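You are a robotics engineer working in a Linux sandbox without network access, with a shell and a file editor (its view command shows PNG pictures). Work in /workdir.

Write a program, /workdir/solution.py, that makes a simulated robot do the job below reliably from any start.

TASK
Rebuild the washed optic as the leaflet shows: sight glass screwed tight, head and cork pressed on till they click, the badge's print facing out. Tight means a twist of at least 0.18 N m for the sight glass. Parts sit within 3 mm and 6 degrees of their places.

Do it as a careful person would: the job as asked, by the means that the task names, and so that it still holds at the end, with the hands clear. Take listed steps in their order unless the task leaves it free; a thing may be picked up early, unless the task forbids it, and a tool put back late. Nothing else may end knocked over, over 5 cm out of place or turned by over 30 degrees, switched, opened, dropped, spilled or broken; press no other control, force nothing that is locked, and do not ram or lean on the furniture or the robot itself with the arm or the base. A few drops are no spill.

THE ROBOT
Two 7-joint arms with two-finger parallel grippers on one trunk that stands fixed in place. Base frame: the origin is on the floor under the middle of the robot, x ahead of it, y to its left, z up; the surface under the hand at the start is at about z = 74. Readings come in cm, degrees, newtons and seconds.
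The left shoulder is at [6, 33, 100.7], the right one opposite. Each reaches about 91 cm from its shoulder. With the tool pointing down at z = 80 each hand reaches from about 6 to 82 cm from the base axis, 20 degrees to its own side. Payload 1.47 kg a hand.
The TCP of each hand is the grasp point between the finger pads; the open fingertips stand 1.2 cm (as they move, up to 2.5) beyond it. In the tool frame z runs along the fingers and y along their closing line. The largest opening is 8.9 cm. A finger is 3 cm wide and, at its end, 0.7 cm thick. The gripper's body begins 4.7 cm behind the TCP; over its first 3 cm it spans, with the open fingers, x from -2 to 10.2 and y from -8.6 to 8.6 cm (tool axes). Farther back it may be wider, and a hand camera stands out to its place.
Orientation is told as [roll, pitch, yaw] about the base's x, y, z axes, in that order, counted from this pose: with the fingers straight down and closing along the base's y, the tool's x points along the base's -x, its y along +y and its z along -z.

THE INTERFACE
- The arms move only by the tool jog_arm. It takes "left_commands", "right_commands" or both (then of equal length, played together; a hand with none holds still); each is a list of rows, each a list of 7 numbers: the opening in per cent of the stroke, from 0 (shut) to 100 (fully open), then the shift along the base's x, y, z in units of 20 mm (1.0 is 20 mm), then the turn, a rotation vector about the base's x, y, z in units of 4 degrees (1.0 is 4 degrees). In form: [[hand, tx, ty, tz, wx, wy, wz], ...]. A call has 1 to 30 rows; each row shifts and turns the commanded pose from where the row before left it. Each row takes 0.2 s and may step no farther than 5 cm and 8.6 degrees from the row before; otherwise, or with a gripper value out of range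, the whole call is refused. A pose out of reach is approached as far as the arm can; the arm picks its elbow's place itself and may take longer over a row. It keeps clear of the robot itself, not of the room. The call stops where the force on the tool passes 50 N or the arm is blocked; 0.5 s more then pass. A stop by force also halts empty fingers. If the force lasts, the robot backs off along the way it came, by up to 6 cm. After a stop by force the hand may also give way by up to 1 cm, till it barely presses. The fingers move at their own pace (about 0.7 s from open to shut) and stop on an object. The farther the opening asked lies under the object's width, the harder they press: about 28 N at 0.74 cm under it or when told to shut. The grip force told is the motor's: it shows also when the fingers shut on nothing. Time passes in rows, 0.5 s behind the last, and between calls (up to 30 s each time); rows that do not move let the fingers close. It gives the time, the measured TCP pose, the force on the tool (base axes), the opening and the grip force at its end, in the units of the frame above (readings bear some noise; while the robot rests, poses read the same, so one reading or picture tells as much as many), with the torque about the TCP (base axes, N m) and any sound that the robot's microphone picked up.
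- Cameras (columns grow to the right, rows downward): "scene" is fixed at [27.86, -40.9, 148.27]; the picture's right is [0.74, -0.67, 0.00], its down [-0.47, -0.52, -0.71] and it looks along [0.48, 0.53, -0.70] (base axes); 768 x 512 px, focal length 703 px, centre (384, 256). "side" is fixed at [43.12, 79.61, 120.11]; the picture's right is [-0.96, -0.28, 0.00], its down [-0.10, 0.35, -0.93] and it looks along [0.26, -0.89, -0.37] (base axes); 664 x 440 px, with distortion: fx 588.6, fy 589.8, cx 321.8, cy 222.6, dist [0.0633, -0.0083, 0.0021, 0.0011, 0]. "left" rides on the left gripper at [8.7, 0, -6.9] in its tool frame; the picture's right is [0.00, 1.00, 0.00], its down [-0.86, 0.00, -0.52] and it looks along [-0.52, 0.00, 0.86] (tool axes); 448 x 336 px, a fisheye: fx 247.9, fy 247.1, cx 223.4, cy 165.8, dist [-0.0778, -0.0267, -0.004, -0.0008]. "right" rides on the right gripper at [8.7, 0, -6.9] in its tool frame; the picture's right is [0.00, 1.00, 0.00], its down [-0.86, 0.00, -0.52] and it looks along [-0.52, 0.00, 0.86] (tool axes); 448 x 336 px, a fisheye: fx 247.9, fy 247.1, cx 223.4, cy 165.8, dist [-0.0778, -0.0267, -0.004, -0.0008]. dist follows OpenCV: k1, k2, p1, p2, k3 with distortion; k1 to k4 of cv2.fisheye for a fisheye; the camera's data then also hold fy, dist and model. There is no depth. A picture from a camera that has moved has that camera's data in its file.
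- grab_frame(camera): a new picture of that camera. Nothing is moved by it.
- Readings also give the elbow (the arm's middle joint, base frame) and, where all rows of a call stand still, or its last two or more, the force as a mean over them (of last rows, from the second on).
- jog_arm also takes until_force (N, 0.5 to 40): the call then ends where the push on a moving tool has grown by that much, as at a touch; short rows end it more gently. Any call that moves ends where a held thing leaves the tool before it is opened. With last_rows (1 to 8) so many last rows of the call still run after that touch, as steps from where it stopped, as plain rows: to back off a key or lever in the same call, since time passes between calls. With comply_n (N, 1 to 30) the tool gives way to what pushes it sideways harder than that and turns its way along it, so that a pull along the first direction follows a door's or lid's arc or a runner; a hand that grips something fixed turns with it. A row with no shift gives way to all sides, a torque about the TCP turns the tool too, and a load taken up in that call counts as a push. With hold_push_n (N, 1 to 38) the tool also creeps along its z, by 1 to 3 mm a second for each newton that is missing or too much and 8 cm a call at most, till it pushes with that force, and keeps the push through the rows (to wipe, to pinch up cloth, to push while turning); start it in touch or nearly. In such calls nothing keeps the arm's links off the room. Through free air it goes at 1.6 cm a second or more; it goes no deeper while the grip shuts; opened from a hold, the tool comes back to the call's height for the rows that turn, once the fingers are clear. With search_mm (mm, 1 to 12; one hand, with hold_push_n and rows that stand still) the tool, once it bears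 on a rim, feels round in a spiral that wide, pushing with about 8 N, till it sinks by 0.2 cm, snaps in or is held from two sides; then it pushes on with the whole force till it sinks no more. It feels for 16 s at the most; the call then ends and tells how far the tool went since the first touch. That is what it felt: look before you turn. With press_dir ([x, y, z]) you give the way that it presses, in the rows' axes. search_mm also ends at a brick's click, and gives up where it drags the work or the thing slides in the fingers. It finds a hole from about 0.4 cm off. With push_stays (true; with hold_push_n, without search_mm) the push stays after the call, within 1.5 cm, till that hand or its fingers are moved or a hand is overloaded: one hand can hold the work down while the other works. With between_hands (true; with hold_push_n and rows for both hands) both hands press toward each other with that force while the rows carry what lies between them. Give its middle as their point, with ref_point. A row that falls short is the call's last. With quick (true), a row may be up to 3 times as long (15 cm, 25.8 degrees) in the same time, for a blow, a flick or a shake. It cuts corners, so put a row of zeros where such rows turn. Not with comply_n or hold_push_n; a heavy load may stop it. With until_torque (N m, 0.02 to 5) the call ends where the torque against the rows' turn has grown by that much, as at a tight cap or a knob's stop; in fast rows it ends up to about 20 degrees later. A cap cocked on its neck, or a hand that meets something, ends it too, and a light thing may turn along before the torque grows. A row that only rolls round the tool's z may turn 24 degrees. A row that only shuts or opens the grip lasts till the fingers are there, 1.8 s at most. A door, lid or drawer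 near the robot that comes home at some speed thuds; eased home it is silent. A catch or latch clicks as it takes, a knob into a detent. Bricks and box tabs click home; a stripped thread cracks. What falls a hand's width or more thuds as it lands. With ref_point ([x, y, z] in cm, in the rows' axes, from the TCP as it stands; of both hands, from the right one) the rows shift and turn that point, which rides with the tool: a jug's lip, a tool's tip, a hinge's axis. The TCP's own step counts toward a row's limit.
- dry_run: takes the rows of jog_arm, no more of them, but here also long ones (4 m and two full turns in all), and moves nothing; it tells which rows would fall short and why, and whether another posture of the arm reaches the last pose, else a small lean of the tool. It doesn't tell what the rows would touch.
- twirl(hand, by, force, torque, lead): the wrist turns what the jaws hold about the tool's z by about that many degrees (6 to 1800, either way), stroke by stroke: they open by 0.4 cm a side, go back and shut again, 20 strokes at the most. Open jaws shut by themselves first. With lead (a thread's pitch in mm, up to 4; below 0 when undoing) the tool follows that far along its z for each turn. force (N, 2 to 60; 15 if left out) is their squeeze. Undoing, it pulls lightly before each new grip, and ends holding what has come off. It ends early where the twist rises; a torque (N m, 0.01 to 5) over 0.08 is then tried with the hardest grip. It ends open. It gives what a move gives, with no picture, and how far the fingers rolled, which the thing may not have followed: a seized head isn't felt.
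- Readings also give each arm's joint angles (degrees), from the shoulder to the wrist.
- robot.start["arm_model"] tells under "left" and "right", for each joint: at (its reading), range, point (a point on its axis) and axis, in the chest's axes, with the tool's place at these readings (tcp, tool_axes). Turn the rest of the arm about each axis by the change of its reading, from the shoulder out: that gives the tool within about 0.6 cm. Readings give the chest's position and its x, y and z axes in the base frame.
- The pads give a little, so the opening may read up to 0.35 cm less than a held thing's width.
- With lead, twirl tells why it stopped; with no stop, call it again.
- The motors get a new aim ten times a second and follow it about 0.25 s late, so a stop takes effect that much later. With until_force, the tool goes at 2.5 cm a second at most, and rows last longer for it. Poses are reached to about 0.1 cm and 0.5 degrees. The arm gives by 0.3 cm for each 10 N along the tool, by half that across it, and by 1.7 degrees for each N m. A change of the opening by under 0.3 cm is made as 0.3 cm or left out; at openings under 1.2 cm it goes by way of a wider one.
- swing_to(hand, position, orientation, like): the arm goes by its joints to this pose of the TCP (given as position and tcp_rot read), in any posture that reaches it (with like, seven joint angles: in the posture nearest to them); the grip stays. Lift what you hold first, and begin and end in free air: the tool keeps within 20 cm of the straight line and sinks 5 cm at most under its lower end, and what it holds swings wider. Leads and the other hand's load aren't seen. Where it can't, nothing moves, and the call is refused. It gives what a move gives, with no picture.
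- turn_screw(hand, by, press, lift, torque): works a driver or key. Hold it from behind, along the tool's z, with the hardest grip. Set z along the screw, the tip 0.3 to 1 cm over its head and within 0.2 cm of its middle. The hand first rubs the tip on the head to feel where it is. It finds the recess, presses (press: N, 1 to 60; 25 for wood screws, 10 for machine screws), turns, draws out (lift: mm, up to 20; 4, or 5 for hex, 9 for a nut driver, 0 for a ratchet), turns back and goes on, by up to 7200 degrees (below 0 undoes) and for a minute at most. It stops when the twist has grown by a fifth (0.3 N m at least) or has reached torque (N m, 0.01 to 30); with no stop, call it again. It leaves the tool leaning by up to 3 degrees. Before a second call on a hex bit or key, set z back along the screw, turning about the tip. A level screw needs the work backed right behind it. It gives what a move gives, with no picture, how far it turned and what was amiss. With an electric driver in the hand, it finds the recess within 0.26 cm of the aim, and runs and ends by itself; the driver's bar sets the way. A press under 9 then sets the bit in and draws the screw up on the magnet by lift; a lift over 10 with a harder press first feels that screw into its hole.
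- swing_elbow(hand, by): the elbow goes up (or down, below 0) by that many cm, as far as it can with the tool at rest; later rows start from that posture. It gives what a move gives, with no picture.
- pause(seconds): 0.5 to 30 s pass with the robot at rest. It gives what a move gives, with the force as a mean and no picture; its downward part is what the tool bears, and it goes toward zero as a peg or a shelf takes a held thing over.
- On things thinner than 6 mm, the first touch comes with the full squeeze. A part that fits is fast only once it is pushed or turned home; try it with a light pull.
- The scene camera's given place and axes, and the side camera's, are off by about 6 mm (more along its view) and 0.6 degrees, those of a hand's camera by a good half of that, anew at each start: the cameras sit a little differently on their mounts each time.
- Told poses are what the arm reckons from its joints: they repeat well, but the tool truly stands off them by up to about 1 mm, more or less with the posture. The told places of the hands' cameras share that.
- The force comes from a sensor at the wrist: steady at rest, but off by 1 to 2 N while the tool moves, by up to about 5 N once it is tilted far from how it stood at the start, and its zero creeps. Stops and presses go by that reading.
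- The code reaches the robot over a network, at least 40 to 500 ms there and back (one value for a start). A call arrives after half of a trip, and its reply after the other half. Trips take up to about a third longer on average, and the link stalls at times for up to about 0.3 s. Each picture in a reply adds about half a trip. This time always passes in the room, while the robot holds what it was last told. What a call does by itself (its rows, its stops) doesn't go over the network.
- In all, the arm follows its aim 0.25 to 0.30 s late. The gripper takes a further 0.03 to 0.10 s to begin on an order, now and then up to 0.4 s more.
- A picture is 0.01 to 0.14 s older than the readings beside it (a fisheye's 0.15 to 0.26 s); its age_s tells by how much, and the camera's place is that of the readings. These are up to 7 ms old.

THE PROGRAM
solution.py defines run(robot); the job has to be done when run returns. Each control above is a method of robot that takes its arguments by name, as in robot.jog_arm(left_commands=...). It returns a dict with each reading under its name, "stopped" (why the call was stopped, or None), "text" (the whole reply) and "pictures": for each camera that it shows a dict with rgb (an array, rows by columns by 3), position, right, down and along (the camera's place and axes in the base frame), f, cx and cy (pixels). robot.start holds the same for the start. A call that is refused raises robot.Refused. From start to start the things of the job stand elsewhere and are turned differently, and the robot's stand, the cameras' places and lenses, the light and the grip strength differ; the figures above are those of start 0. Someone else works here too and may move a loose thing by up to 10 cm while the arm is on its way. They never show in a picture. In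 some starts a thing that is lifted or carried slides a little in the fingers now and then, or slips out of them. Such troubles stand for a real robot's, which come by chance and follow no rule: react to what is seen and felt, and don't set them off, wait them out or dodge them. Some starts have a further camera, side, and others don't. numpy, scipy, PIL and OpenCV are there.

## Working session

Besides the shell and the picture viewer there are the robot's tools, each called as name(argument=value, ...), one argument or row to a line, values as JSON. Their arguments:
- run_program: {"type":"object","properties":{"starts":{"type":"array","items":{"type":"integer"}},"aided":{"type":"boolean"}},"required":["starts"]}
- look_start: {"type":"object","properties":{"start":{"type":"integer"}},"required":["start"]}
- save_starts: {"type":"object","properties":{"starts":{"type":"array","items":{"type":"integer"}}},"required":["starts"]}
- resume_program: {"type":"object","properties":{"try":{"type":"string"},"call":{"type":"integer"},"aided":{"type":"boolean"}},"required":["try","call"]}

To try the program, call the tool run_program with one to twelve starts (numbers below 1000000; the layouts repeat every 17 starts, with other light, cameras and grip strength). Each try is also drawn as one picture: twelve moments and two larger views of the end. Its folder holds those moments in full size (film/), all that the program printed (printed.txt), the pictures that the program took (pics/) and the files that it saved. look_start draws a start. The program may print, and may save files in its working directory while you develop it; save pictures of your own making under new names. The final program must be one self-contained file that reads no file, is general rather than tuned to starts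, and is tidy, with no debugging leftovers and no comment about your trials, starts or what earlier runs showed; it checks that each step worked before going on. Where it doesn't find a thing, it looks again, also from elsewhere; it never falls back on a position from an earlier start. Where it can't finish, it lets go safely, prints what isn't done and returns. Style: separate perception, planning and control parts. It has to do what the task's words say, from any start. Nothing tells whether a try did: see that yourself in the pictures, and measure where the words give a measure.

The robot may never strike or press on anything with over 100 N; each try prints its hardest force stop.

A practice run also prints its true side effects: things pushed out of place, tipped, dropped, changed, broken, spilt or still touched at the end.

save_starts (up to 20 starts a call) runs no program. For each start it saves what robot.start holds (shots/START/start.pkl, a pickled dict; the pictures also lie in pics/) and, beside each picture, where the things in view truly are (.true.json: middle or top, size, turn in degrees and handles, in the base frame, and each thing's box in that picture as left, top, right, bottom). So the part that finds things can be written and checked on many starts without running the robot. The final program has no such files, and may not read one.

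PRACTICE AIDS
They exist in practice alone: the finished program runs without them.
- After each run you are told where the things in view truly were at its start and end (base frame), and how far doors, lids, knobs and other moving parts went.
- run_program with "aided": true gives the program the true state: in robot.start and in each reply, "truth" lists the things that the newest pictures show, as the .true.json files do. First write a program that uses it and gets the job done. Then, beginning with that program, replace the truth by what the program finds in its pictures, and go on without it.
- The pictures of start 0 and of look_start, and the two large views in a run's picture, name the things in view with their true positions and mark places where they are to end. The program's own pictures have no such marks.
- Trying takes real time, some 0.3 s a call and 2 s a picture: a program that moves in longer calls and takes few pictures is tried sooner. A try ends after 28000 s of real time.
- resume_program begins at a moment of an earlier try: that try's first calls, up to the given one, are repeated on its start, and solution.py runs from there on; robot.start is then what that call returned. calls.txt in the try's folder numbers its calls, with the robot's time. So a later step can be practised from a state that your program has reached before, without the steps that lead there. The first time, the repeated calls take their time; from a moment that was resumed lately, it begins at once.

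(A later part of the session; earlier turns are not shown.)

```bash
cd /workdir && cat src/f_job.py
```

```text
# --------------------------------------------------------------------------
# The job
# --------------------------------------------------------------------------

ATTEMPTS = 10
SURVEY_TURNS = (0.0, 45.0)
HOVER = 7.0           # above a grasp, where the part is measured
TIGHT = 0.28          # N m: above the 0.18 asked for
THREAD_PITCH = 1.5    # mm
HARDEST_PUSH = 38.0


class Job:
    """The builder arm fits every part; the other arm helps to look and to bring what is out of its reach."""

    def __init__(self, robot):
        self.arms = [Arm(robot, side) for side in ("left", "right")]
        self.builder = self.arms[0]
        self.at_work = None
        self.scene = Scene()
        self.last_views = []
        self.held = self.hold = None

    # Getting about

    def call(self, arm):
        """Bring this arm to the bar, after parking the other."""
        if arm is not self.at_work:
            self.park()
            arm.move(arm.reach.ready())
            self.at_work = arm
        return arm

    def park(self):
        if self.at_work:
            self.leave_bar()
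            self.at_work.move(self.at_work.reach.parking())
            self.at_work = None

    def leave_bar(self):
        arm = self.at_work
        if self.scene.tray and arm.position[2] < arm.reach.ready().position[2] - 3.0:
            self.travel(arm.reach.ready())
        arm.move(arm.reach.ready())

    def travel(self, goal):
        """Take the hand at work over all things to the goal, and make sure that its load is still there."""
        below = self.hold.position[2] if self.held else TIP
        self.at_work.travel(goal, self.scene.top(but=self.held) + below + 2.0)
        self.check_hold()

    def check_hold(self):
        if self.held and not self.at_work.holds(self.held):
            raise Mishap(f"the {self.held.name} is not in the fingers")

    def look_about(self, point, turns):
        arm, views = self.at_work, []
        for turn in turns:
            self.travel(viewpoint(arm.reach, point, turn, arm.opening, self.scene.obstacles()))
            views.append(arm.look())
        return views

    def survey(self, turn):
        """Pictures of the whole bar from both hands, the builder's last."""
        views = []
        for arm in sorted(self.arms, key=lambda arm: arm is self.builder):
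            self.call(arm)
            self.leave_bar()
            arm.opening = STROKE
            for pose in arm.reach.lookouts(turn):
                arm.move(pose)
                views.append(arm.look())
        return views

    # Learning the scene

    def prepare(self):
        scene = self.scene
        for arm in reversed(self.arms):
            arm.unfold()
        far = []
        for turn in SURVEY_TURNS:
            far += self.survey(turn)
            scene.stand = scene.stand or scene.find_fixture(far, STAND, BAR_MIDDLE, 0.5)
            scene.tray = scene.stand and scene.find_fixture(far, FULL_TRAY, scene.stand.position, 0.38)
            if scene.tray:
                break
        else:
            raise Trouble("the stand or the tray is not to be seen")
        for arm in self.arms:
            arm.reach.mind_lamps(scene.stand)
        self.builder = max(self.arms, key=lambda arm: min(
            arm.reach.spare(Pose(body.position + 12.0 * UP)) for body in (scene.stand, scene.tray)))
        self.call(self.builder)
        of_stand = self.measure_stand(far)
        of_tray = self.look_about(scene.tray.to_base([2.5, -2.5, 14.0]), (0.0, 90.0, 180.0))
        if not scene.read_tray(of_tray):
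            raise Trouble("the tray does not look as it should")
        scene.find_standing(far, (GLASS, HEAD, CORK))
        scene.map_clutter(far + of_stand + of_tray)
        scene.first, scene.first_views = dict(scene.loose), far

    def measure_stand(self, far):
        """Measure the stand and the cameras' mounts by pictures from all round and a touch on its rim."""
        scene, arm = self.scene, self.builder
        for _ in range(3):
            close = self.look_about(scene.stand.position + 15.0 * UP, (0.0, 90.0, 180.0, 270.0))
            views = close + [view for view in far if view.lens is arm.lens]
            scene.centre_stand(close)
            scene.calibrate(views, (2.0, 2.0, 5.0))
            if min(likeness([view], scene.stand) for view in close) > 0.6:
                break
        else:
            raise Trouble("the stand does not look as it should")
        arm.opening = 3.6
        rim = scene.seen_level(close[0]) + RIM
        self.travel(arm.reach.upright(at_height(scene.stand.position, rim + TIP + 2.0)))
        if not arm.feel(-4.0 * UP):
            raise Trouble("the stand's rim is not felt")
        scene.set_level(arm.position[2] - TIP - RIM, close[0])
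        arm.shift(3.0 * UP)
        arm.opening = STROKE
        scene.calibrate([view for view in far if view.lens is not arm.lens], (0.0, 0.0, 0.0))
        return close

    def arm_for(self, place):
        """The builder if it reaches this place with the fingers down, else the arm that reaches best."""
        if self.builder.reach.allows(Pose(place), spare=1.0):
            return self.builder
        return max(self.arms, key=lambda arm: arm.reach.spare(Pose(place)))

    def trace(self, part, views, last=None):
        """Look closely for a part where the bar has changed, and where it last was; tell whether it is found."""
        scene, found = self.scene, []
        places = [place for place in scene.changed_places(views, part)
                  if self.arm_for(place).reach.spare(Pose(place + 12.0 * UP)) > -15.0][:3]
        if last is not None and all(level_distance(last, place) > 2.0 for place in places):
            places.append(last)
        for place in places:
            self.call(self.arm_for(place + 9.0 * UP)).opening = STROKE
            found += scene.spot_dropped(self.look_about(at_height(place, scene.level + 13.0), (90.0, 0.0)), part, place)
        if found:
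            scene.loose[part] = best_of(found, 0.0)
        return bool(found)

    def seek(self, part):
        """Look all over the bar for a part whose place is not known."""
        scene = self.scene
        wanted = [other for other in (GLASS, HEAD, CORK) if other not in scene.fitted and other is not part]
        for turn in SURVEY_TURNS:
            views = self.survey(turn)
            if (not turn and self.trace(part, views)
                    or part in scene.find_standing(views + self.last_views, wanted + [part])):
                return
        raise Trouble(f"the {part.name} is not to be seen")

    # Taking and putting down

    def fetch(self, part):
        """End with the part upright in the builder's hand; if it is held unfitly, put it down and take it anew."""
        scene = self.scene
        if part not in scene.loose:
            self.seek(part)
        if part is RING:
            return self.take_ring()
        for _ in range(5):
            body = scene.loose[part]
            nested = part.nest and not body.lies
            self.take(self.builder if nested else self.arm_for(body.position + (part.hold + 5.0) * UP), part)
            if self.at_work is self.builder and not scene.loose[part].lies and (part.nest or not self.hold.lean):
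                return
            self.put_down()
        raise Mishap(f"the {part.name} cannot be held fitly")

    def note(self, part, body, within):
        """Note where a part was seen; to be measured well, it had to be about where it was."""
        last = self.scene.loose.pop(part)
        if body is None:
            raise Mishap(f"the {part.name} is not where it was")
        self.scene.loose[part] = body
        if level_distance(body.middle, last.middle) > within:
            raise Mishap(f"the {part.name} has been moved")

    def measure(self, part):
        """Look at a part from two sides, or from three if it has fallen over."""
        scene, last = self.scene, self.scene.loose[part]
        if last.lies:
            views = self.look_about(at_height(last.middle, scene.level + 13.0), (180.0, 90.0, 0.0))
            return self.note(part, best_of(scene.spot_fallen(views, part, last.middle), 0.0), within=2.0)
        height = min(last.position[2] + part.hold + HOVER, self.at_work.reach.under_lamps)
        views = self.last_views = self.look_about(at_height(last.position, height), (90.0, 0.0))
        self.note(part, scene.spot(views, part, last, 2.0) or scene.spot(views[-1:], part, last, 12.0), within=1.0)

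    def take(self, arm, part):
        """Measure a part from close by, grip it and lift it. A fallen one is carried upright if the grasp allows."""
        scene = self.scene
        self.call(arm).opening = part.gap
        if not scene.at_seat(part):
            self.measure(part)
        body = scene.loose[part]
        options = (fallen_grasps if body.lies else grasps)(arm.reach, part, body)
        grasp = clearest(options, part.gap, scene.obstacles(but=part))
        self.travel(arm.reach.within_reach(grasp.raised(5.0), spare=0.7))
        arm.move(grasp.raised(4.0), step=0.25, tolerance=0.12)
        if arm.feel(grasp.raised(0.6 * body.lies).position - arm.position, step=0.5, force=4.0):
            raise Mishap(f"something is in the way to the {part.name}")
        if body.lies and arm.feel(grasp.position - arm.position, step=0.1):
            arm.shift(0.1 * UP)
        arm.grip(part.squeeze)
        if not arm.holds(part):
            arm.grip(part.gap)
            raise Mishap(f"the {part.name} is not between the fingers")
        grasp = grasp.at(arm.position)
        self.held, self.hold = part, hold_of(grasp, body)
        if arm.feel(1.0 * UP, step=0.3, force=10.0) and arm.holds(part):
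            raise Mishap(f"the {part.name} does not come up")
        arm.rise(4.0)
        self.check_hold()
        if body.lies and (arm is self.builder or not part.nest) and righted_hold(grasp, body):
            self.hold, scene.loose[part] = righted_hold(grasp, body), Body(part.shape, scene.under(body.middle))

    def take_ring(self):
        """Measure how the ring lies, and take it by its outside with the very ends of the fingers."""
        scene, arm = self.scene, self.call(self.builder)
        arm.opening = STROKE
        last = scene.loose[RING].position
        views = self.look_about(at_height(last, scene.level + 14.0), (0.0, 90.0, 180.0))
        ring = scene.spot_ring(views, 3.0) or scene.spot_ring(views, 10.0)
        self.note(RING, ring, within=4.0)
        grasp = clearest(ring_grasps(arm.reach, ring), RING.gap, scene.obstacles(but=RING))
        back = -grasp.matrix[:, 2]
        arm.opening = RING.gap
        self.travel(arm.reach.within_reach(grasp.at(grasp.position + 4.0 * back), spare=0.7))
        arm.move(grasp.at(grasp.position + 1.0 * back), step=0.5, tolerance=0.12)
        if arm.feel(grasp.position - arm.position):
            arm.shift(0.12 * back)
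        self.held, self.hold = RING, Pose(RING.hold * UP)
        for _ in range(3):
            arm.grip(RING.squeeze + 1.0)
            arm.opening = RING.squeeze
            arm.shift(0.3 * back, step=0.1)
            if arm.width < POST_RADIUS + 1.0:
                break
            arm.grip(RING.gap)  # the fingers have caught the post under it
        self.check_hold()
        arm.shift(1.0 * back, step=0.15)
        arm.shift(3.0 * back)
        self.check_hold()

    def put_down(self):
        """Set the held part on a free place that the builder reaches. Tipped a little, it rights itself."""
        scene, arm, part = self.scene, self.at_work, self.held
        body = scene.loose[part]
        place = free_place((arm.reach, self.builder.reach), scene.obstacles(but=part), scene.level)
        place = place + (body.position[2] - scene.under(body.middle)[2] if body.lies else 0.0) * UP
        turn = 90.0 if body.lies else 180.0 if self.hold.lean > 45.0 else 0.0
        yaw = arm.reach.upright(place).yaw + arm.reach.sign * turn
        self.travel(carrying(tipped(self.hold, 70.0), place + 2.0 * UP, yaw))
        arm.feel(-3.0 * UP)
        scene.loose[part] = Body(body.shape, place, turned((yaw - self.hold.yaw) * UP) @ body.matrix)
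        self.let_go()

    def let_go(self):
        if self.held:
            self.at_work.grip(self.held.gap)
            self.held = None
        self.at_work.rise(4.0)

    # Fitting

    def over_seat(self, above):
        """Carry the held part to where its foot is this far above the mouth of its seat; give that pose."""
        reach, seat = self.builder.reach, self.scene.seat(self.held)
        foot = at_height(seat.position, self.scene.level + self.held.mouth + above)
        yaw = seat.yaw if self.held is BADGE else reach.upright(foot).yaw
        pose = carrying(self.hold, foot, reach.unwound(foot, yaw + 180.0 * (self.hold.lean > 45.0)))
        self.travel(pose.raised(0.5))
        self.builder.shift(pose.position - self.builder.position, step=0.12)
        return pose

    def sunk(self):
        """How far the held part's foot is below the mouth of its seat."""
        return self.scene.level + self.held.mouth + self.hold.position[2] - self.builder.position[2]

    def thread_in(self, play, depth, taps, funnel=0.0):
        """Lower the held part by this depth into an opening with so much play; tap about until it goes in."""
        arm, pose = self.builder, self.over_seat(1.2)
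        aim, foot = Aim(pose.yaw, play, funnel), pose.position - self.hold.position[2] * UP
        for _ in range(taps):
            offset = aim.best()
            arm.shift(at_height(pose.position + offset - arm.position, -0.4), step=0.1)
            arm.feel((self.sunk() - depth - 0.4) * UP, step=0.12, force=2.0)
            self.check_hold()
            if self.sunk() > 0.55 * depth:
                return True
            aim.blocked(offset, arm.pose.to_base(pose.to_tool(foot)) - foot)
            self.hold = self.hold.raised(max(0.0, -self.sunk()))  # it may have slid down in the fingers
            arm.shift((0.8 + self.sunk()) * UP)
        return False

    def work_in(self, depth):
        """Let the held part bear on the mouth of its seat, and feel round until it has sunk by this depth."""
        for _ in range(3):
            self.over_seat(0.8)
            self.builder.feel(-2.4 * UP)
            if self.sunk() < depth:
                self.builder.search(0.4)
            self.check_hold()
            if self.sunk() > depth:
                return True
        return False

    def start_thread(self):
        """Stand the glass on its thread. A second grip at right angles centres it, and is too wide if it is cocked."""
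        arm, yaw = self.builder, self.over_seat(1.2).yaw
        middle = at_height(self.scene.stand.position, self.scene.level + GLASS.mouth + GLASS.hold)
        for turn in (90.0, 0.0, 90.0, 0.0):
            arm.feel(-2.0 * UP)
            self.check_hold()
            arm.grip(GLASS.gap)
            arm.move(Pose(middle, yaw + arm.reach.sign * turn), tolerance=0.12)
            if arm.grip(GLASS.squeeze) < GLASS.width + 0.12:
                return True
            arm.shift(1.2 * UP, step=0.3)
            arm.shift(middle + 1.2 * UP - arm.position, step=0.1)
        return False

    def touch_top(self, part, opening):
        """Feel down onto a part on the stand with the fingers this far apart; give how proud it stands."""
        arm, top = self.builder, self.scene.seat(part).corners()[:, 2].max()
        arm.move(arm.reach.upright(at_height(self.scene.stand.position, top + TIP + 1.8)))
        arm.grip(opening)
        arm.feel(-2.6 * UP)
        return arm.position[2] - fingertip(opening) - top

    def press_home(self, part, straddle):
        """Press a held part till it clicks; if it slides in the fingers, go on with their ends on its top."""
        clicked = self.builder.press(HARDEST_PUSH)
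        self.let_go()
        for _ in range(3):
            if clicked and self.touch_top(HEAD, 0.0) < 0.15:
                self.builder.shift(2.0 * UP)
                return
            self.builder.shift(1.0 * UP)
            self.touch_top(part, straddle)
            self.builder.press(HARDEST_PUSH)
            clicked = True
        raise Trouble(f"the {part.name} does not click home")

    def fit_ring(self):
        """The fingers come to rest on the cup's rim; the ring springs round and drops into the recess."""
        self.over_seat(1.0)
        self.builder.feel(-2.0 * UP)
        self.builder.grip(RING.gap - 0.4)
        self.held = None
        self.builder.shift(4.0 * UP)

    def fit_spindle(self):
        if not self.thread_in(play=(0.1, 0.1), depth=3.2, taps=30, funnel=0.8):
            raise Trouble("the spindle does not go into its hole")
        self.let_go()

    def fit_spring(self):
        if not self.thread_in(play=(0.1, 0.1), depth=3.9, taps=30):
            raise Trouble("the spring does not go over the spindle")
        self.let_go()

    def fit_glass(self):
        arm = self.builder
        if not (self.start_thread() and any(arm.twirl(1400.0, TIGHT, THREAD_PITCH) for _ in range(3))):
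            arm.grip(GLASS.squeeze)
            if arm.feel(2.0 * UP, force=10.0):
                self.let_go()
                raise Trouble("the sight glass does not get tight")
            self.put_down()
            raise Mishap("the sight glass has not taken the thread")
        self.let_go()
        if self.touch_top(GLASS, 2.9) > 0.25:
            raise Trouble("the sight glass does not screw home")
        arm.shift(2.0 * UP)

    def fit_head(self):
        self.over_seat(1.2)
        self.builder.feel(-2.2 * UP)
        self.check_hold()
        self.press_home(HEAD, straddle=0.0)

    def fit_cork(self):
        if not (self.thread_in(play=(0.04, 0.04), depth=0.85, taps=10, funnel=1.1) or self.work_in(0.9)):
            raise Trouble("the cork does not go over the stem")
        self.press_home(CORK, straddle=1.4)

    def fit_badge(self):
        if not (self.thread_in(play=(0.045, 0.09), depth=1.2, taps=3) or self.work_in(0.7)):
            raise Trouble("the badge does not go into its slot")
        self.builder.feel(-0.8 * UP, force=5.0)
        self.let_go()

    def seen_seated(self, part):
        """Look at the part's seat, from other sides too if need be."""
        scene, arm = self.scene, self.call(self.builder)
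        seat = scene.seat(part)
        height = max(scene.top(), seat.corners()[:, 2].max()) + TIP + 2.0
        arm.opening = STROKE
        for turn in (0.0, 35.0, 70.0):
            views = self.look_about(at_height(scene.stand.position, height), (turn,))
            if likeness(views, seat, scene.fixtures(), "grey") > part.seated_like:
                return True
        return False

    def after_mishap(self, part):
        """Open the hand. A part that has slipped out is sought in its seat, and then all over the bar."""
        scene, arm = self.scene, self.at_work
        if not self.held:
            return arm.rise(4.0)
        below = scene.under(arm.position)
        self.let_go()
        if level_distance(below, scene.loose[part].position) > 3.0:
            scene.loose[part] = Body(part.shape, below)
        if level_distance(below, scene.seat(part).position) < 3.0 and self.seen_seated(part):
            scene.loose[part] = scene.seat(part)
        else:
            self.trace(part, self.survey(0.0), scene.loose[part].middle)

    def fit(self, part, step):
        """One step of the leaflet, begun again if the part is moved or slips."""
        scene = self.scene
        for _ in range(ATTEMPTS):
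            try:
                self.fetch(part)
                step()
                done = self.seen_seated(part)
                scene.loose[part] = Body(part.shape, at_height(scene.seat(part).position, scene.level))
            except Mishap as mishap:
                print(f"Once more: {mishap}.")
                self.after_mishap(part)
                done = part.nest and scene.at_seat(part)  # the parts from the tray only have to lie there
            if done:
                del scene.loose[part]
                return scene.fitted.append(part)
        raise Trouble(f"the {part.name} could not be fitted")

    def build(self):
        self.prepare()
        steps = (self.fit_ring, self.fit_spindle, self.fit_spring, self.fit_glass,
                 self.fit_head, self.fit_cork, self.fit_badge)
        for part, step in zip(PARTS, steps):
            self.fit(part, step)

    def withdraw(self):
        """Set down what is still in the hand, and get clear."""
        try:
            if self.held:
                self.at_work.rise(4.0)
                self.put_down()
        except Mishap:
            self.let_go()
        self.park()


def run(robot):
    job = Job(robot)
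    try:
        job.build()
        print("The optic is rebuilt.")
    except (Trouble, robot.Refused) as trouble:
        missing = ", ".join(part.name for part in PARTS if part not in job.scene.fitted)
        print(f"Stopped: {trouble}. Not fitted: {missing}.")
    try:
        job.withdraw()
    except (Trouble, robot.Refused) as trouble:
        print(f"The hand is not clear: {trouble}.")
```

```bash
cd /workdir && cat spy.py tail.py; ls runs/049_start2; for s in 2 5 11; do echo "== $s"; tail -25 runs/049_start$s/log.txt | cut -c1-220; done
```

```text
import pickle as _pk, builtins as _bi, traceback as _tb
class Spy:
    """dev only: logs every call"""
    def __init__(s,r):
        s._r=r;s.start=r.start;s.Refused=r.Refused;s.f=open('calls.log','w');s.k=0;s.t=0
    def note(s,*a): s.f.write('# '+' '.join(map(str,a))+'\n');s.f.flush()
    def __getattr__(s,name):
        def call(**k):
            s.k+=1
            d=getattr(s._r,name)(**k);side=k.get('hand') or ('right' if 'right_commands' in k else 'left')
            a={x:y for x,y in k.items() if not x.endswith('commands')}
            rows=k.get(side+'_commands')
            if rows: a=f"{len(rows)}r g{rows[-1][0]*.089:.2f} d{np.round(np.sum(rows,0)[1:4]*2,2).tolist()} t{np.round(np.sum(rows,0)[4:]*4,1).tolist()} {a or ''}"
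            ex=[l[:110] for l in d['text'].split('\n') if not l.startswith(('left','right','chest','time','truth'))]
            ex=[l[:22] if 'changed by as much' in l else l for l in ex]
            o=''
            if side+'_position' in d: s.t=d['time_s'];o=f"{d[side+'_position']} {d[side+'_tcp_rot']} F{d[side+'_force']} w{d[side+'_width']} g{d[side+'_grasp_force']}"
            s.f.write(f"{s.k} {s.t:.0f}s {side[0]} {name[:4]} {a} -> {o} {ex if ex and name!='grab_frame' else ''}\n".replace(', ',','));s.f.flush()
            return d
        return call

# ---- dev only
import pickle,traceback,builtins,time
np.set_printoptions(precision=2,suppress=True)
NM={RING:'sealing ring',SPINDLE:'valve spindle',SPRING:'coil spring',GLASS:'sight glass',HEAD:'optic head',CORK:'cork sleeve',BADGE:'measure badge'}
HH={RING:.25,SPINDLE:3.8,SPRING:1.5,GLASS:2.1,HEAD:2.2,CORK:1.2,BADGE:1.7}
class D: n=0;T={};last={};tag='survey';rob=None;job=None;log=open('log.txt','w');stop=None;flags=[]
def note(*a):
    D.rob.note(*a);D.log.write(f'{D.rob.t:.0f} '+' '.join(map(str,a))+'\n');D.log.flush()
def print(*a): note('PRINT',*a);D.flags.append(' '.join(map(str,a)))
def _up(d):
    t=d.get('truth') or []
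    if isinstance(t,dict):t=t['things']
    D.last={x['name']:x for x in t};D.T.update(D.last)
def _snap(self,tag):
    d=self.robot.grab_frame(camera=self.side);_up(d);p=d['pictures'][self.side];self.lens=self.lens or Lens(p)
    pickle.dump(dict(pic=p,p=self.position,R=self.pose.matrix,w=self.width,truth=d.get('truth'),tag=tag,cam=self.side,mount=self.lens.mount),open(f'l{D.n:03d}_{tag}.pkl','wb'));D.n+=1
    return p
def _look(self):
    import sys
    f=sys._getframe(1);names=[]
    while f and len(names)<3:names.append(f.f_code.co_name);f=f.f_back
    nm=[n for n in names if n not in('look_about','w')][0]
    return View(_snap(self,D.tag+'_'+nm),self.lens,self.pose,self.width)
Arm.look=_look
def err(part,body):
    t=D.T.get(NM[part])
    if t and body: return (body.to_base([0,0,HH[part]])-t['centre'],'tilt',t['tilt'],round(body.lean,1))
    return (body and body.position,)
def wrap(cls,name,after=None,before=None):
    f=getattr(cls,name)
    def w(*a,**k):
        if before:before(*a,**k)
        r=f(*a,**k)
        if after:after(r,*a,**k)
        return r
    setattr(cls,name,w)
def inhand(j,part,tag):
    if not D.T:return
    arm=j.at_work;_snap(arm,D.tag+'_'+tag);t=D.last.get(NM[part])
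    if not t:note('  inhand',tag,'not seen');return
    o=arm.pose.to_tool(t['centre'])-j.hold.to_tool(HH[part]*UP);big=np.abs(o).max()>.3 and part is not RING
    note('  inhand',tag,o,'tilt',t['tilt'],'w',arm.width,'g',arm.grip_force,'SLID' if big else '')
    if big:D.flags.append(f'SLID {part.name} {o}')
def _fit(j,p,s):
    if D.stop is p: raise Trouble('dev stop')
    D.tag=p.name.split()[-1];note('STEP',p.name)
wrap(Job,'fit',before=_fit)
wrap(Scene,'spot',lambda r,s,v,p,l,reach:note('  spot',reach,*err(p,r),r and round(likeness(v,r,s.fixtures(),s.ground(r.position)),2)))
wrap(Scene,'spot_ring',lambda r,s,v,reach:note('  ring',reach,*err(RING,r),r and round(likeness(v,r,s.fixtures(),s.ground(r.position)),2)))
wrap(Scene,'spot_fallen',lambda r,s,v,p,pl:note('  fallen',pl[:2],[(round(a,2),round(bearing(b.axis)),round(b.lean)) for a,b in r],*err(p,best_of(r,0))))
wrap(Scene,'changed_places',lambda r,s,v,p:note('  changed',*[x[:2].round() for x in r[:5]],'true',D.T.get(NM[p],{}).get('centre')))
def _prep(r,j):
    s=j.scene;t=D.T.get('coil spring');C=np.array(t['centre'])-[2.2,12,3.7] if t else 0
    note('stand',s.stand.position,'err',s.stand.position-C,round(s.stand.yaw,2),'tray',round(s.tray.yaw,2),j.builder.side,'mount',j.builder.lens.mount)
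wrap(Job,'prepare',_prep)
wrap(Job,'take',lambda r,j,a,p:(note('  took',a.side,'yaw',round(j.hold.yaw),'lean',round(np.linalg.norm(j.hold.tilt)),j.hold.position),inhand(j,p,'lift')))
wrap(Job,'over_seat',lambda r,j,ab:inhand(j,j.held,'over'))
wrap(Aim,'blocked',lambda r,a,o,l:(note('  blocked',o[:2],l),D.flags.append('tap'+D.tag)))
wrap(Scene,'read_tray',lambda r,s,v:note('  nests',*[err(p,s.loose[p])[0] for p in (SPINDLE,SPRING,BADGE)]))
wrap(Job,'start_thread',lambda r,j:(note('  thread',r,j.builder.width,round(j.builder.pose.yaw)),inhand(j,GLASS,'cross')))
wrap(Arm,'press',lambda r,a,h:note('  press',r,a.position[2]))
wrap(Arm,'search',lambda r,a,h:(note('  search',a.position[2]),D.flags.append('search')))
wrap(Job,'touch_top',lambda r,j,p,o:note('  top',p.name[-5:],round(r,2)))
wrap(Arm,'twirl',lambda r,a,*x:note('  twirl',r,a.position[2],a.stopped))
def _seen(r,j,p):
    t=D.last.get(NM[p]);note('  seated',r,D.like,t and (np.array(t['centre'])-j.scene.seat(p).to_base([0,0,HH[p]]),t['tilt']))
wrap(Job,'seen_seated',_seen)
_lk=likeness
def likeness(*a,**k):
    r=_lk(*a,**k);D.like=round(r,2);return r
_run=run
def run(robot):
    D.rob=Spy(robot);_up(robot.start)
    try:_run(D.rob)
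    except Exception as e: note(traceback.format_exc());D.flags.append(repr(e))
    builtins.print(f'{D.rob.t:.0f}s taps',{f[3:]:D.flags.count(f) for f in D.flags if f[:3]=='tap'},[f for f in D.flags if f[:3]!='tap'])
calls.log
calls.txt
film
film.png
l000_survey_survey.pkl
l001_survey_survey.pkl
l002_survey_survey.pkl
l003_survey_survey.pkl
l004_survey_survey.pkl
l005_survey_survey.pkl
l006_survey_measure_stand.pkl
l007_survey_measure_stand.pkl
l008_survey_measure_stand.pkl
l009_survey_measure_stand.pkl
l010_survey_prepare.pkl
l011_survey_prepare.pkl
l012_survey_prepare.pkl
l013_ring_take_ring.pkl
l014_ring_take_ring.pkl
l015_ring_take_ring.pkl
l016_ring_over.pkl
l017_ring_seen_seated.pkl
l018_spindle_measure.pkl
l019_spindle_measure.pkl
l020_spindle_lift.pkl
l021_x.pkl
l022_spindle_survey.pkl
l023_spindle_survey.pkl
l024_spindle_survey.pkl
l025_spindle_survey.pkl
l026_spindle_survey.pkl
l027_spindle_survey.pkl
l028_spindle_trace.pkl
l029_spindle_trace.pkl
l030_spindle_trace.pkl
l031_spindle_trace.pkl
log.txt
pics
printed.txt
solution.py
== 2
92   nests [ 0.01  0.07 -0.05] [ 0.01  0.03 -0.05] [-0.04  0.07 -0.05]
92 stand [56.47  3.1  73.95] err [-0.03  0.1  -0.05] 0.46 tray 0.48 left mount [-0.5   0.03 -0.64 -0.03  0.33 -0.24]
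92 STEP sealing ring
125   ring 3.0 [-0.03  0.08 -0.07] tilt 7 8.8 0.88
150   inhand over [-0.02 -0.08  0.01] tilt 8 w 1.85 g 9.6 
156   seated True 0.79 (array([ 0.03, -0.1 ,  0.05]), 0)
156 STEP valve spindle
165   spot 2.0 [-0.01  0.08 -0.05] tilt 0 0.0 0.73
174   took left yaw 0 lean 0 [-0.    0.    8.08]
174   inhand lift [-0.01 -0.11 -0.07] tilt 0 w 0.6 g 27.1 
181 DROP [60.5, 16.1, 77.0] 97
181 PRINT Once more: the valve spindle is not in the fingers.
217   changed [59. 17.] [65. 15.] [92. 41.] [67. 20.] true [60.5, 16.1, 77.0]
228   spot 2.5 None None
228   fallen [59.2 17.2] [(0.71, 145, 97), (0.68, 150, 81), (0.67, -30, 97), (0.64, -34, 81)] [ 0.12  0.08 -0.06] tilt 97 97.3
243   spot 2.5 None None
243   fallen [65.2 15.2] [(0.7, 143, 97), (0.67, 147, 81), (0.66, -33, 97), (0.65, -36, 81)] [ 0.07  0.01 -0.06] tilt 97 97.3
243 PRINT Stopped: [91.6 40.8 90. ] is out of reach. Not fitted: valve spindle, spring, sight glass, head, cork, badge.
== 5
328 PRINT Once more: the valve spindle is not between the fingers.
349   fallen [57.41 12.83] [(0.57, -160, 97), (0.45, -161, 81), (0.43, 20, 97), (0.53, 20, 81)] [-0.06 -0.06  0.11] tilt 107 97.3
367 PRINT Once more: the valve spindle is not between the fingers.
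388   fallen [57.2 13.5] [(0.58, -157, 97), (0.45, -158, 81), (0.45, 23, 97), (0.53, 24, 81)] [-0.11  0.02  0.11] tilt 107 97.3
407 PRINT Once more: the valve spindle is not between the fingers.
427   fallen [57.15 13.59] [] None
427 PRINT Once more: the valve spindle is not where it was.
471   changed [61. 22.] [65. 16.] [56.  9.] true [56.2, 9.3, 74.8]
484   spot 2.5 None None
484   fallen [61.2 22.4] [] None
500   spot 2.5 None None
500   fallen [65.2 15.6] [] None
515   spot 2.5 None None
515   fallen [56.4  9.2] [(0.55, -11, 97), (0.5, -16, 81), (0.53, 164, 97), (0.55, 168, 81)] [ 0.56 -0.08  0.01] tilt 97 97.3
539   fallen [56.59  9.25] [(0.54, -11, 97), (0.47, -16, 81), (0.5, 164, 97), (0.53, 169, 81)] [ 0.54 -0.07  0.01] tilt 97 97.3
556 PRINT Once more: something is in the way to the valve spindle.
572   fallen [56.57  9.26] [(0.51, -11, 97), (0.44, -16, 81), (0.47, 164, 97), (0.51, 169, 81)] [ 0.59 -0.01  0.01] tilt 97 97.3
590 PRINT Once more: something is in the way to the valve spindle.
606   fallen [56.62  9.32] [(0.53, -11, 97), (0.46, -16, 81), (0.49, 164, 97), (0.52, 169, 81)] [ 0.53 -0.06  0.01] tilt 97 97.3
623 PRINT Once more: something is in the way to the valve spindle.
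639   fallen [56.56  9.27] [(0.54, -11, 97), (0.47, -16, 81), (0.5, 164, 97), (0.52, 168, 81)] [ 0.57 -0.12  0.01] tilt 97 97.3
657 PRINT Once more: something is in the way to the valve spindle.
675   fallen [56.6   9.21] [(0.55, -11, 97), (0.48, -16, 81), (0.51, 164, 97), (0.55, 169, 81)] [ 0.55 -0.11  0.01] tilt 97 97.3
692 PRINT Once more: something is in the way to the valve spindle.
693 PRINT Stopped: the valve spindle could not be fitted. Not fitted: valve spindle, spring, sight glass, head, cork, badge.
== 11
164   inhand over [ 0.   -0.03  0.05] tilt 0 w 1.85 g 8.3 
172   seated True 0.78 (array([-0.  ,  0.  , -0.02]), 0)
172 STEP valve spindle
182   spot 2.0 [0.03 0.04 0.02] tilt 0 0.0 0.69
192   took left yaw 0 lean 0 [0.07 0.   8.15]
192   inhand lift [ 0.02 -0.05 -0.01] tilt 0 w 0.59 g 26.7 
199 DROP [55.6, 16.6, 76.7] 131
199 PRINT Once more: the valve spindle is not in the fingers.
238   changed [56. 17.] [65. 16.] [70. 20.] true [55.6, 16.6, 76.7]
250   spot 2.5 None None
250   fallen [56.  16.8] [(0.45, 135, 97), (0.43, -41, 97), (0.43, -45, 81)] [-0.22  0.01  0.31] tilt 131 97.3
266   spot 2.5 None None
266   fallen [65.2 15.6] [] None
283   spot 2.5 None None
283   fallen [70.4 20.4] [] None
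308   fallen [55.5  16.49] [] None
308 PRINT Once more: the valve spindle is not where it was.
350   changed [56. 17.] [65. 16.] [67. 20.] [94. 36.] [70. 20.] true [55.6, 16.6, 76.7]
362   spot 2.5 None None
362   fallen [56.  16.8] [] None
378   spot 2.5 None None
378   fallen [65.2 15.6] [] None
395   spot 2.5 None None
395   fallen [67.2 20. ] [] None
456 PRINT Stopped: the valve spindle is not to be seen. Not fitted: valve spindle, spring, sight glass, head, cork, badge.
```

```bash
cd /workdir && sed -n '/DROP/,$p' runs/049_start5/log.txt | head -14 | cut -c1-200; grep -n "not between" runs/049_start5/calls.log | head -3; awk '/not between/{c++} c<1' runs/049_start5/calls.log | tail -14 | cut -c1-230
```

```text
198 DROP [57.3, 12.8, 76.9] 106
198 PRINT Once more: the valve spindle is not in the fingers.
239   changed [61. 22.] [58. 13.] [65. 16.] true [57.3, 12.8, 76.9]
252   spot 2.5 None None
252   fallen [61.2 22.4] [] None
268   spot 2.5 None None
268   fallen [58.  12.8] [(0.63, -171, 97), (0.46, -173, 81), (0.45, 7, 97), (0.62, 9, 81)] [-0.09  0.03  0.11] tilt 106 97.3
285   spot 2.5 None None
285   fallen [65.2 15.6] [] None
309   fallen [57.38 12.85] [(0.63, -171, 97), (0.49, -173, 81), (0.49, 7, 97), (0.6, 9, 81)] [-0.06  0.01  0.11] tilt 106 97.3
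328 PRINT Once more: the valve spindle is not between the fingers.
349   fallen [57.41 12.83] [(0.57, -160, 97), (0.45, -161, 81), (0.43, 20, 97), (0.53, 20, 81)] [-0.06 -0.06  0.11] tilt 107 97.3
367 PRINT Once more: the valve spindle is not between the fingers.
388   fallen [57.2 13.5] [(0.58, -157, 97), (0.45, -158, 81), (0.45, 23, 97), (0.53, 24, 81)] [-0.11  0.02  0.11] tilt 107 97.3
196:# PRINT Once more: the valve spindle is not between the fingers.
219:# PRINT Once more: the valve spindle is not between the fingers.
242:# PRINT Once more: the valve spindle is not between the fingers.
163 304s l grab {'camera': 'left'} ->  
164 305s l jog_ 1r g2.50 d[0.0,0.0,1.45] t[0.0,0.0,0.0]  -> [57.29,12.9,88.42] [-0.1,0.0,90.1] F[-0.2,0.1,0.2] w2.44 g0.2 
165 308s l jog_ 13r g2.50 d[0.09,-0.05,0.04] t[0.1,0.1,-90.1]  -> [57.43,12.87,88.42] [-0.2,-0.2,-0.2] F[-0.9,-0.1,0.2] w2.44 g0.0 
166 309s l jog_ 1r g2.50 d[-0.05,-0.02,-1.4] t[0.0,0.0,0.0]  -> [57.44,12.81,87.08] [-0.2,-0.2,-0.1] F[-0.3,-0.2,0.6] w2.44 g0.0 
167 309s l grab {'camera': 'left'} ->  
#   fallen [57.38 12.85] [(0.63, -171, 97), (0.49, -173, 81), (0.49, 7, 97), (0.6, 9, 81)] [-0.06  0.01  0.11] tilt 106 97.3
168 316s l jog_ 1r g2.50 d[0.0,0.0,1.38] t[0.0,0.0,0.0]  -> [57.39,12.85,88.37] [-0.2,-0.2,0.0] F[-0.6,0.0,0.3] w2.44 g0.1 
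169 317s l jog_ 2r g2.50 d[-3.36,-0.56,0.09] t[0.8,-7.1,9.2]  -> [54.02,12.32,88.53] [0.2,-7.3,9.1] F[-0.2,0.1,0.5] w2.44 g0.0 
170 319s l jog_ 2r g2.50 d[0.01,-0.03,-4.78] t[0.0,0.0,0.0]  -> [54.06,12.19,83.66] [0.2,-7.2,8.9] F[0.0,-0.4,0.6] w2.44 g0.1 
171 320s l jog_ 4r g2.50 d[-0.03,0.1,-0.91] t[0.0,0.0,0.0]  -> [54.0,12.3,82.8] [0.2,-7.2,9.0] F[-0.4,-0.1,0.4] w2.44 g0.1 
172 322s l jog_ 7r g2.50 d[0.03,-0.01,-3.45] t[0.0,0.0,0.0] {'until_force': 4.0} -> [53.98,12.23,79.36] [0.2,-7.2,8.9] F[-0.2,0.2,0.5] w2.44 g0.0 
173 324s l jog_ 7r g2.50 d[0.05,0.06,-0.61] t[0.0,0.0,0.0] {'until_force': 2.5} -> [54.04,12.36,78.69] [0.2,-7.2,9.0] F[-0.5,0.1,0.4] w2.44 g0.1 
174 326s l jog_ 1r g0.00 d[0.0,0.0,0.0] t[0.0,0.0,0.0]  -> [54.07,12.28,78.95] [0.1,-7.5,8.9] F[-1.7,-0.1,5.1] w0.0 g22.1 
175 328s l jog_ 1r g2.50 d[0.0,0.0,0.0] t[0.0,0.0,0.0]  -> [54.06,12.29,78.97] [0.1,-7.5,8.9] F[-0.4,0.2,0.6] w2.48 g0.0 
```

```bash
cd /workdir && ls runs/049_start5/*.pkl | tail -40 | head -14; cat show.py | head -30
```

```text
runs/049_start5/l033_spindle_trace.pkl
runs/049_start5/l034_spindle_measure.pkl
runs/049_start5/l035_spindle_measure.pkl
runs/049_start5/l036_spindle_measure.pkl
runs/049_start5/l037_spindle_measure.pkl
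runs/049_start5/l038_spindle_measure.pkl
runs/049_start5/l039_spindle_measure.pkl
runs/049_start5/l040_spindle_measure.pkl
runs/049_start5/l041_spindle_measure.pkl
runs/049_start5/l042_spindle_measure.pkl
runs/049_start5/l043_spindle_measure.pkl
runs/049_start5/l044_spindle_measure.pkl
runs/049_start5/l045_spindle_measure.pkl
runs/049_start5/l046_spindle_survey.pkl
import sys,os
from tools import *
# show.py 'glob1,glob2' x0,y0,x1,y1,scale,cols
x0,y0,x1,y1,k,cols=[float(a) for a in sys.argv[2].split(',')]
fs=sum([sorted(glob.glob('runs/'+g+'.pkl')) for g in sys.argv[1].split(',')],[])
ims=[lab(gam(cv2.resize(pickle.load(open(f,'rb'))['pic']['rgb'][int(y0):int(y1),int(x0):int(x1),::-1],None,fx=k,fy=k,interpolation=cv2.INTER_CUBIC),.75),f.split('/')[1][9:]+' '+os.path.basename(f)[2:-4]) for f in fs]
cv2.imwrite('v/a.png',mosaic(ims,int(cols)))
```

```bash
cd /workdir && cat ed.py && cat dev.py && cat t15.py | head -40; cat fal.py | head -40
```

```text
W='src/c_world.py';P='src/d_plan.py';J='src/f_job.py';C='src/e_control.py';V='src/c_view.py';S='src/b_shapes.py';B='src/b_solids.py';H='src/a_head.py';T='tail.py'
def sub(f,a,b):
    s=open(f).read();assert s.count(a)==1,(f,a,s.count(a));open(f,'w').write(s.replace(a,b))
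def between(f,a,b,new):
    """replace from the start of a up to (not including) b"""
    s=open(f).read();assert s.count(a)==1,(f,a,s.count(a));i=s.index(a);j=s.index(b,i+1) if b else len(s);open(f,'w').write(s[:i]+new+s[j:])
import pickle,glob,os,time,sys
src=''.join(open(f).read() for f in sorted(glob.glob('/workdir/src/[a-f]_*.py'),key=lambda f:f.replace('b_solids','b_a')))
exec(compile(src,'core','exec'))
from tools import mosaic,lab,gam
np.set_printoptions(precision=2,suppress=True,linewidth=170)
NM=dict(ring='sealing ring',spindle='valve spindle',spring='coil spring',glass='sight glass',head='optic head',cork='cork sleeve',badge='measure badge')
class Run:
    def __init__(s,d):
        s.d=d;s.files=sorted(glob.glob(d+'/l[0-9]*.pkl'));s.lens={};s.start=int(d.split('start')[1]);s.cache={}
        s.T={}
        import json
        for f in glob.glob(f'/workdir/shots/{s.start%17}/pics/*.true.json'):
            for t in json.load(open(f))['things']:s.T[t['name']]=t
        sp=s.T['coil spring']['centre'];s.C=np.array([sp[0]-2.2,sp[1]-12,74.]);s.post=np.array([sp[0],sp[1]+5.8,74.])
    def views(s,*tags,cam=None):
        out=[]
        for f in s.files:
            if not any(f.endswith('_'+t+'.pkl') for t in tags):continue
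            if f not in s.cache:
                r=pickle.load(open(f,'rb'))
                if r['cam'] not in('left','right'):continue
                if r['cam'] not in s.lens:s.lens[r['cam']]=Lens(r['pic'])
                M=r['R']@np.diag([-1.,1,-1]);tilt=tilt_of(M[:,2])
                v=View(r['pic'],s.lens[r['cam']],Pose(r['p'],bearing((turned(-tilt)@M)[:,0]),tilt),r['w']);v.rgb=r['pic']['rgb'];v.cam=r['cam'];v.w=r['w'];v.tag=r['tag']
                t=r.get('truth') or [];t=t['things'] if isinstance(t,dict) else t;v.truth={x['name']:x for x in t};s.cache[f]=v
            if cam in(None,s.cache[f].cam):out.append(s.cache[f])
        return out
def runs(pat): return [Run(d) for p in pat.split(',') for d in sorted(glob.glob('/workdir/runs/'+p))]
def pair(v,body,k=3,hiders=(),ground='bar'):
    s=Sketch(v,body,hiders,ground);im=v.image[s.window];T=smooth(np.einsum('khw,kc->hwc',s.cover,s.colours),BLUR)
    f=lambda a:gam(cv2.resize(np.clip(a*[190,145,95],0,255).astype(np.uint8)[:,:,::-1],None,fx=k,fy=k,interpolation=cv2.INTER_CUBIC),.7)
    return np.hstack([f(im),f(T*(.5+.5*s.valid[...,None]))])
def outline(v,bodies,box,k=3):
    x0,y0,x1,y1=box;im=gam(cv2.resize(v.rgb[y0:y1,x0:x1,::-1],None,fx=k,fy=k,interpolation=cv2.INTER_CUBIC),.65)
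    px=np.stack(np.meshgrid((np.arange((x1-x0)*k)+.5)/k-.5+x0,(np.arange((y1-y0)*k)+.5)/k-.5+y0),-1);c,A=v.frame();r=v.lens.rays_of(px).reshape(-1,3)@A.T
    D=np.full(len(r),np.inf);P=np.full(len(r),-1)
    for b in bodies:
        d,p=b.cast(c,r);m=d<D;D[m]=d[m];P[m]=p[m]
    P=P.reshape(im.shape[:2]);e=np.zeros(P.shape,bool);e[1:]|=P[1:]!=P[:-1];e[:,1:]|=P[:,1:]!=P[:,:-1]
    e&=(np.add.outer(np.arange(P.shape[0]),2*np.arange(P.shape[1]))%5<2);im[e]=(0,255,0);return im
def calib(R,vs=None,blurs=(3,1.5,0)):
    vs=vs or R.views('stand');b0=Body(STAND,R.C)
    x=refine(vs,lambda x:(b0.moved([x[0],x[1],0],x[2]*UP),x[3:]),[2,2,5,.35,.35,.35,.4,.4,.4],blurs=blurs);vs[0].lens.mount=x[3:];R.stand=b0.moved([x[0],x[1],0],x[2]*UP);return x
def resid(v,body,hiders=(),ground='bar'):
    s=Sketch(v,body,hiders,ground);m=s.near&s.valid;out=np.zeros(v.image.shape,np.float32);M=np.zeros(v.open.shape,bool)
    if not m.any():return out,M
    s.near=np.ones_like(m);p,g,r=s.misfit(0);out[s.window][s.valid]=r;M[s.window]=m;return out,M
def fitdims(D,make,cases,free=None,rounds=4,h=.05):
    """cases: (view, place(shape)->body, hiders, ground)"""
    free=free or list(D)
    for it in range(rounds):
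        A=np.eye(len(free))*3;b=np.zeros(len(free));cost=0
        for v,place,hid,gr in cases:
            r,M=resid(v,place(make(D)),hid,gr)
            if not M.any():continue
            r=r[M];w=np.repeat(1/(1+(r**2).mean(1)/.12**2),3);r=r.ravel();cost+=np.log1p(r**2/.12**2).sum()
            J=np.stack([(resid(v,place(make(dict(D,**{k:D[k]+h}))),hid,gr)[0][M]-resid(v,place(make(dict(D,**{k:D[k]-h}))),hid,gr)[0][M]).ravel()/(2*h) for k in free],1)
            A+=J.T@(J*w[:,None]);b-=J.T@(r*w)
        st=np.clip(np.linalg.solve(A,b)*1.3,-.15,.15);D=dict(D,**{k:D[k]+s for k,s in zip(free,st)})
    print(round(cost),{k:round(float(v),2) for k,v in D.items()},'last step',np.abs(st).max().round(3));return D
def paints(cases,shape):
    acc={}
    for v,place,hid,gr in cases:
        b=place(shape);s=Sketch(v,b,hid,gr);m=s.near&s.valid
        if m.sum()<30:continue
        c,A=v.frame();d,p=b.cast(c,v.lens.samples[s.window].reshape(-1,3)@A.T);used=np.unique(np.where(np.isfinite(d),p,-1))
        C=np.stack([smooth(l,BLUR)[m] for l in s.cover],1);x=np.linalg.solve(C.T@C+np.eye(len(used)),C.T@v.image[s.window][m]+s.colours)
        g=x[0].mean() if gr=='bar' else 1
        for u,c in zip(used,x):acc.setdefault(list(PAINTS)[u] if u>=0 else 'GROUND',[]).append(c/g)
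    print('   ',{k:np.median(a,0).round(2).tolist() for k,a in acc.items()})
def calall(RS):
    f='/workdir/v/cal.pkl';C=pickle.load(open(f,'rb')) if os.path.exists(f) else {}
    for R in RS:
        vs=R.views('stand')+R.views('survey','tray',cam='left')
        if R.d not in C:C[R.d]=calib(R,vs)
        x=C[R.d];R.lens['left'].mount=x[3:];R.stand=Body(STAND,R.C).moved([x[0],x[1],0],x[2]*UP);R.x=x
    pickle.dump(C,open(f,'wb'))
def withmount(R,tag):
    out=[]
    for f in R.files:
        if f.endswith('_'+tag+'.pkl'):
            R.views(tag);v=R.cache[f];v.lens.mount=pickle.load(open(f,'rb'))['mount'];v.file=f;yield v
PT=dict(ring=RING,spindle=SPINDLE,spring=SPRING,glass=GLASS,head=HEAD,cork=CORK,badge=BADGE)
from dev import *
RS=runs('047_*');LEN=dict(cork=2.4,glass=4.2,spring=3,spindle=7.6,badge=3.4,head=4.4,ring=.5);ims=[]
for R in RS:
    T=dict(R.T);old=list(withmount(R,'survey_survey'));new=list(withmount(R,'lost_survey'))[:6]
    for tag in ('lost_survey',)+tuple('lie'+n+'_build' for n in LEN):
        for v in withmount(R,tag):T.update(v.truth)
    s=Scene();s.stand=Body(STAND,R.C);s.tray=Body(TRAY,R.post);s.first_views=old
    s.first={PT[k]:Body(PT[k].shape,np.array(R.T[NM[k]]['centre'])-[0,0,LEN[k]/2]) for k in LEN}
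    s.loose={PT[k]:Body(PT[k].shape,np.array(T[NM[k]]['centre'])-[0,0,LEN[k]/2]) for k in LEN if T[NM[k]]['tilt']<8}
    t0=time.time();P=s.changed_places(new,None);out=[]
    for p,c in list(zip(P,-s.dbg[1]))[:11]:
        d,k=min((level_distance(p,T[NM[k]]['centre']),k) for k in LEN);out.append(f"{c:.2f}:"+(f"{k}{d:.1f}" if d<3 else f"({p[0]:.0f},{p[1]:.0f})"))
    print(R.start,[k for k in LEN if T[NM[k]]['tilt']>30],' '.join(out),round(time.time()-t0))
    ims.append(cv2.resize(np.clip(s.dbg[0][::-1,::-1]*800,0,255).astype(np.uint8),None,fx=2,fy=2))
cv2.imwrite('v/a.png',np.vstack([np.hstack(ims[:3]),np.hstack(ims[3:])]))
from dev import *
import dev
def addpaint(n,c):
    PAINTS[n]=c;PAINT_NUMBER[n]=list(PAINTS).index(n);dev.COLOURS=np.array(list(PAINTS.values()),np.float32)
addpaint('lit print',(1.38,1.44,.91));addpaint('ink',(.85,.86,.55));addpaint('tube',(.92,.96,1.06));addpaint('cork end',(.7,.6,.39));addpaint('rod',(.74,.84,.98));addpaint('lying coil',(.62,.7,.88))
F={}
F['cork']=((Cone((1.1,.94),(0,2.4),'cork side','cork end',bore=.6,inside='bore'),Cone((.95,.79),(.05,2.35),'cork','cork side',at=(-.25,0),bore=0.78)),((93.8,1.1),),2.4)
F['glass']=((rod(1.78,0,.55,'grey side',bore=1.58,inside='grey side'),rod(2.,.55,1.27,'shaded grey','grey side',bore=1.58,inside='grey side'),rod(1.8,1.27,4.2,'tube','tube',bore=1.5,inside='tube')),((95.,2.1),),4.2)
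F['spring']=((rod(.6,0,3,'lying coil'),),((90.,.6),),3.)
F['spindle']=((rod(.3,0,7.6,'rod'),rod(.8,3.2,3.7,'white','white side')),((97.3,1.27),(81.,.3)),7.6)
F['badge']=((Box((-.15,.15),(-1.8,1.8),(0,3.4),'ink','ink'),Box((-.16,-.15),(-1.5,1.5),(.3,3.1),'lit print','ink'),Box((-.17,-.16),(-1.3,1.3),(1.9,2.6),'ink','ink')),((90.,.15),),3.4)
import copy
def soft(v,s):
    if not s:return v
    w=copy.copy(v);w.image=smooth(v.image,s);w.tones=tones_of(w.image);return w
def cost(vs,b,hid,g):
    r=np.concatenate([Sketch(v,b,hid,g).misfit(0)[2] for v in vs]);return np.log1p((r**2).mean(1)/.12**2).mean()
def lying(nm,mid,way,rest=0):
    sh,rests,L=F[nm];tilt,h=rests[rest];M=turned(way*UP)@turned([0,tilt,0])
    return Body(sh,mid+h*UP-L/2*heading(way),M)
def cases(RS,nm):
    for R in RS:
        vs=list(withmount(R,'lie'+nm+'_build'))
        if not vs:continue
        t=[v.truth[NM[nm]] for v in vs if NM[nm] in v.truth]
        if t and 75<t[0]['tilt']<105:yield R,vs,t[0]
def support(t):
    z=t['centre'][2];return (74.,'bar') if z<75.2 or 'glass' in t['name'] else (74.65,'green') if z<76 else (76.2,'shaded board')
SP=(.5,.5,.15,3,3,10)
if __name__=='__main__':
    RS=runs('047_*')
    for nm in sys.argv[1:]:
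      for sg in (0,1.5):
        for R,vs,t in cases(RS,nm):
            vs=[soft(v,sg) for v in vs];z,g=support(t);c=at_height(t['centre'],z);hid=[Body(STAND,R.C),Body(TRAY,R.post)]+[Body(PT[k].shape,np.array(R.T[NM[k]]['centre'])-[0,0,h]) for k,h in (('spindle',3.8),) if R.start==1]
            o=sorted([p for w in range(0,360,15) for r in range(len(F[nm][1])) for p in scan(vs,lying(nm,c,w,r),(1,1),hid,g)[:1]],key=lambda p:-p[0])
            s,b=locate(vs,o[0][1],hid,g,SP);m=at_height(b.to_base([0,0,F[nm][2]/2]),z);w=bearing(b.axis)
            fits=[locate(vs,lying(nm,m,w+d,r),hid,g,SP) for d in ((0,180,90,270) if nm=='badge' else (0,180)) for r in range(len(F[nm][1]))]
            print(nm,sg,R.start,g,round(o[0][0],2),b.to_base([0,0,F[nm][2]/2])-t['centre'],t['tilt'],[(round(s,2),round(cost(vs,b,hid,g)*100,1),round(bearing(b.axis)),round(b.lean)) for s,b in fits])
```

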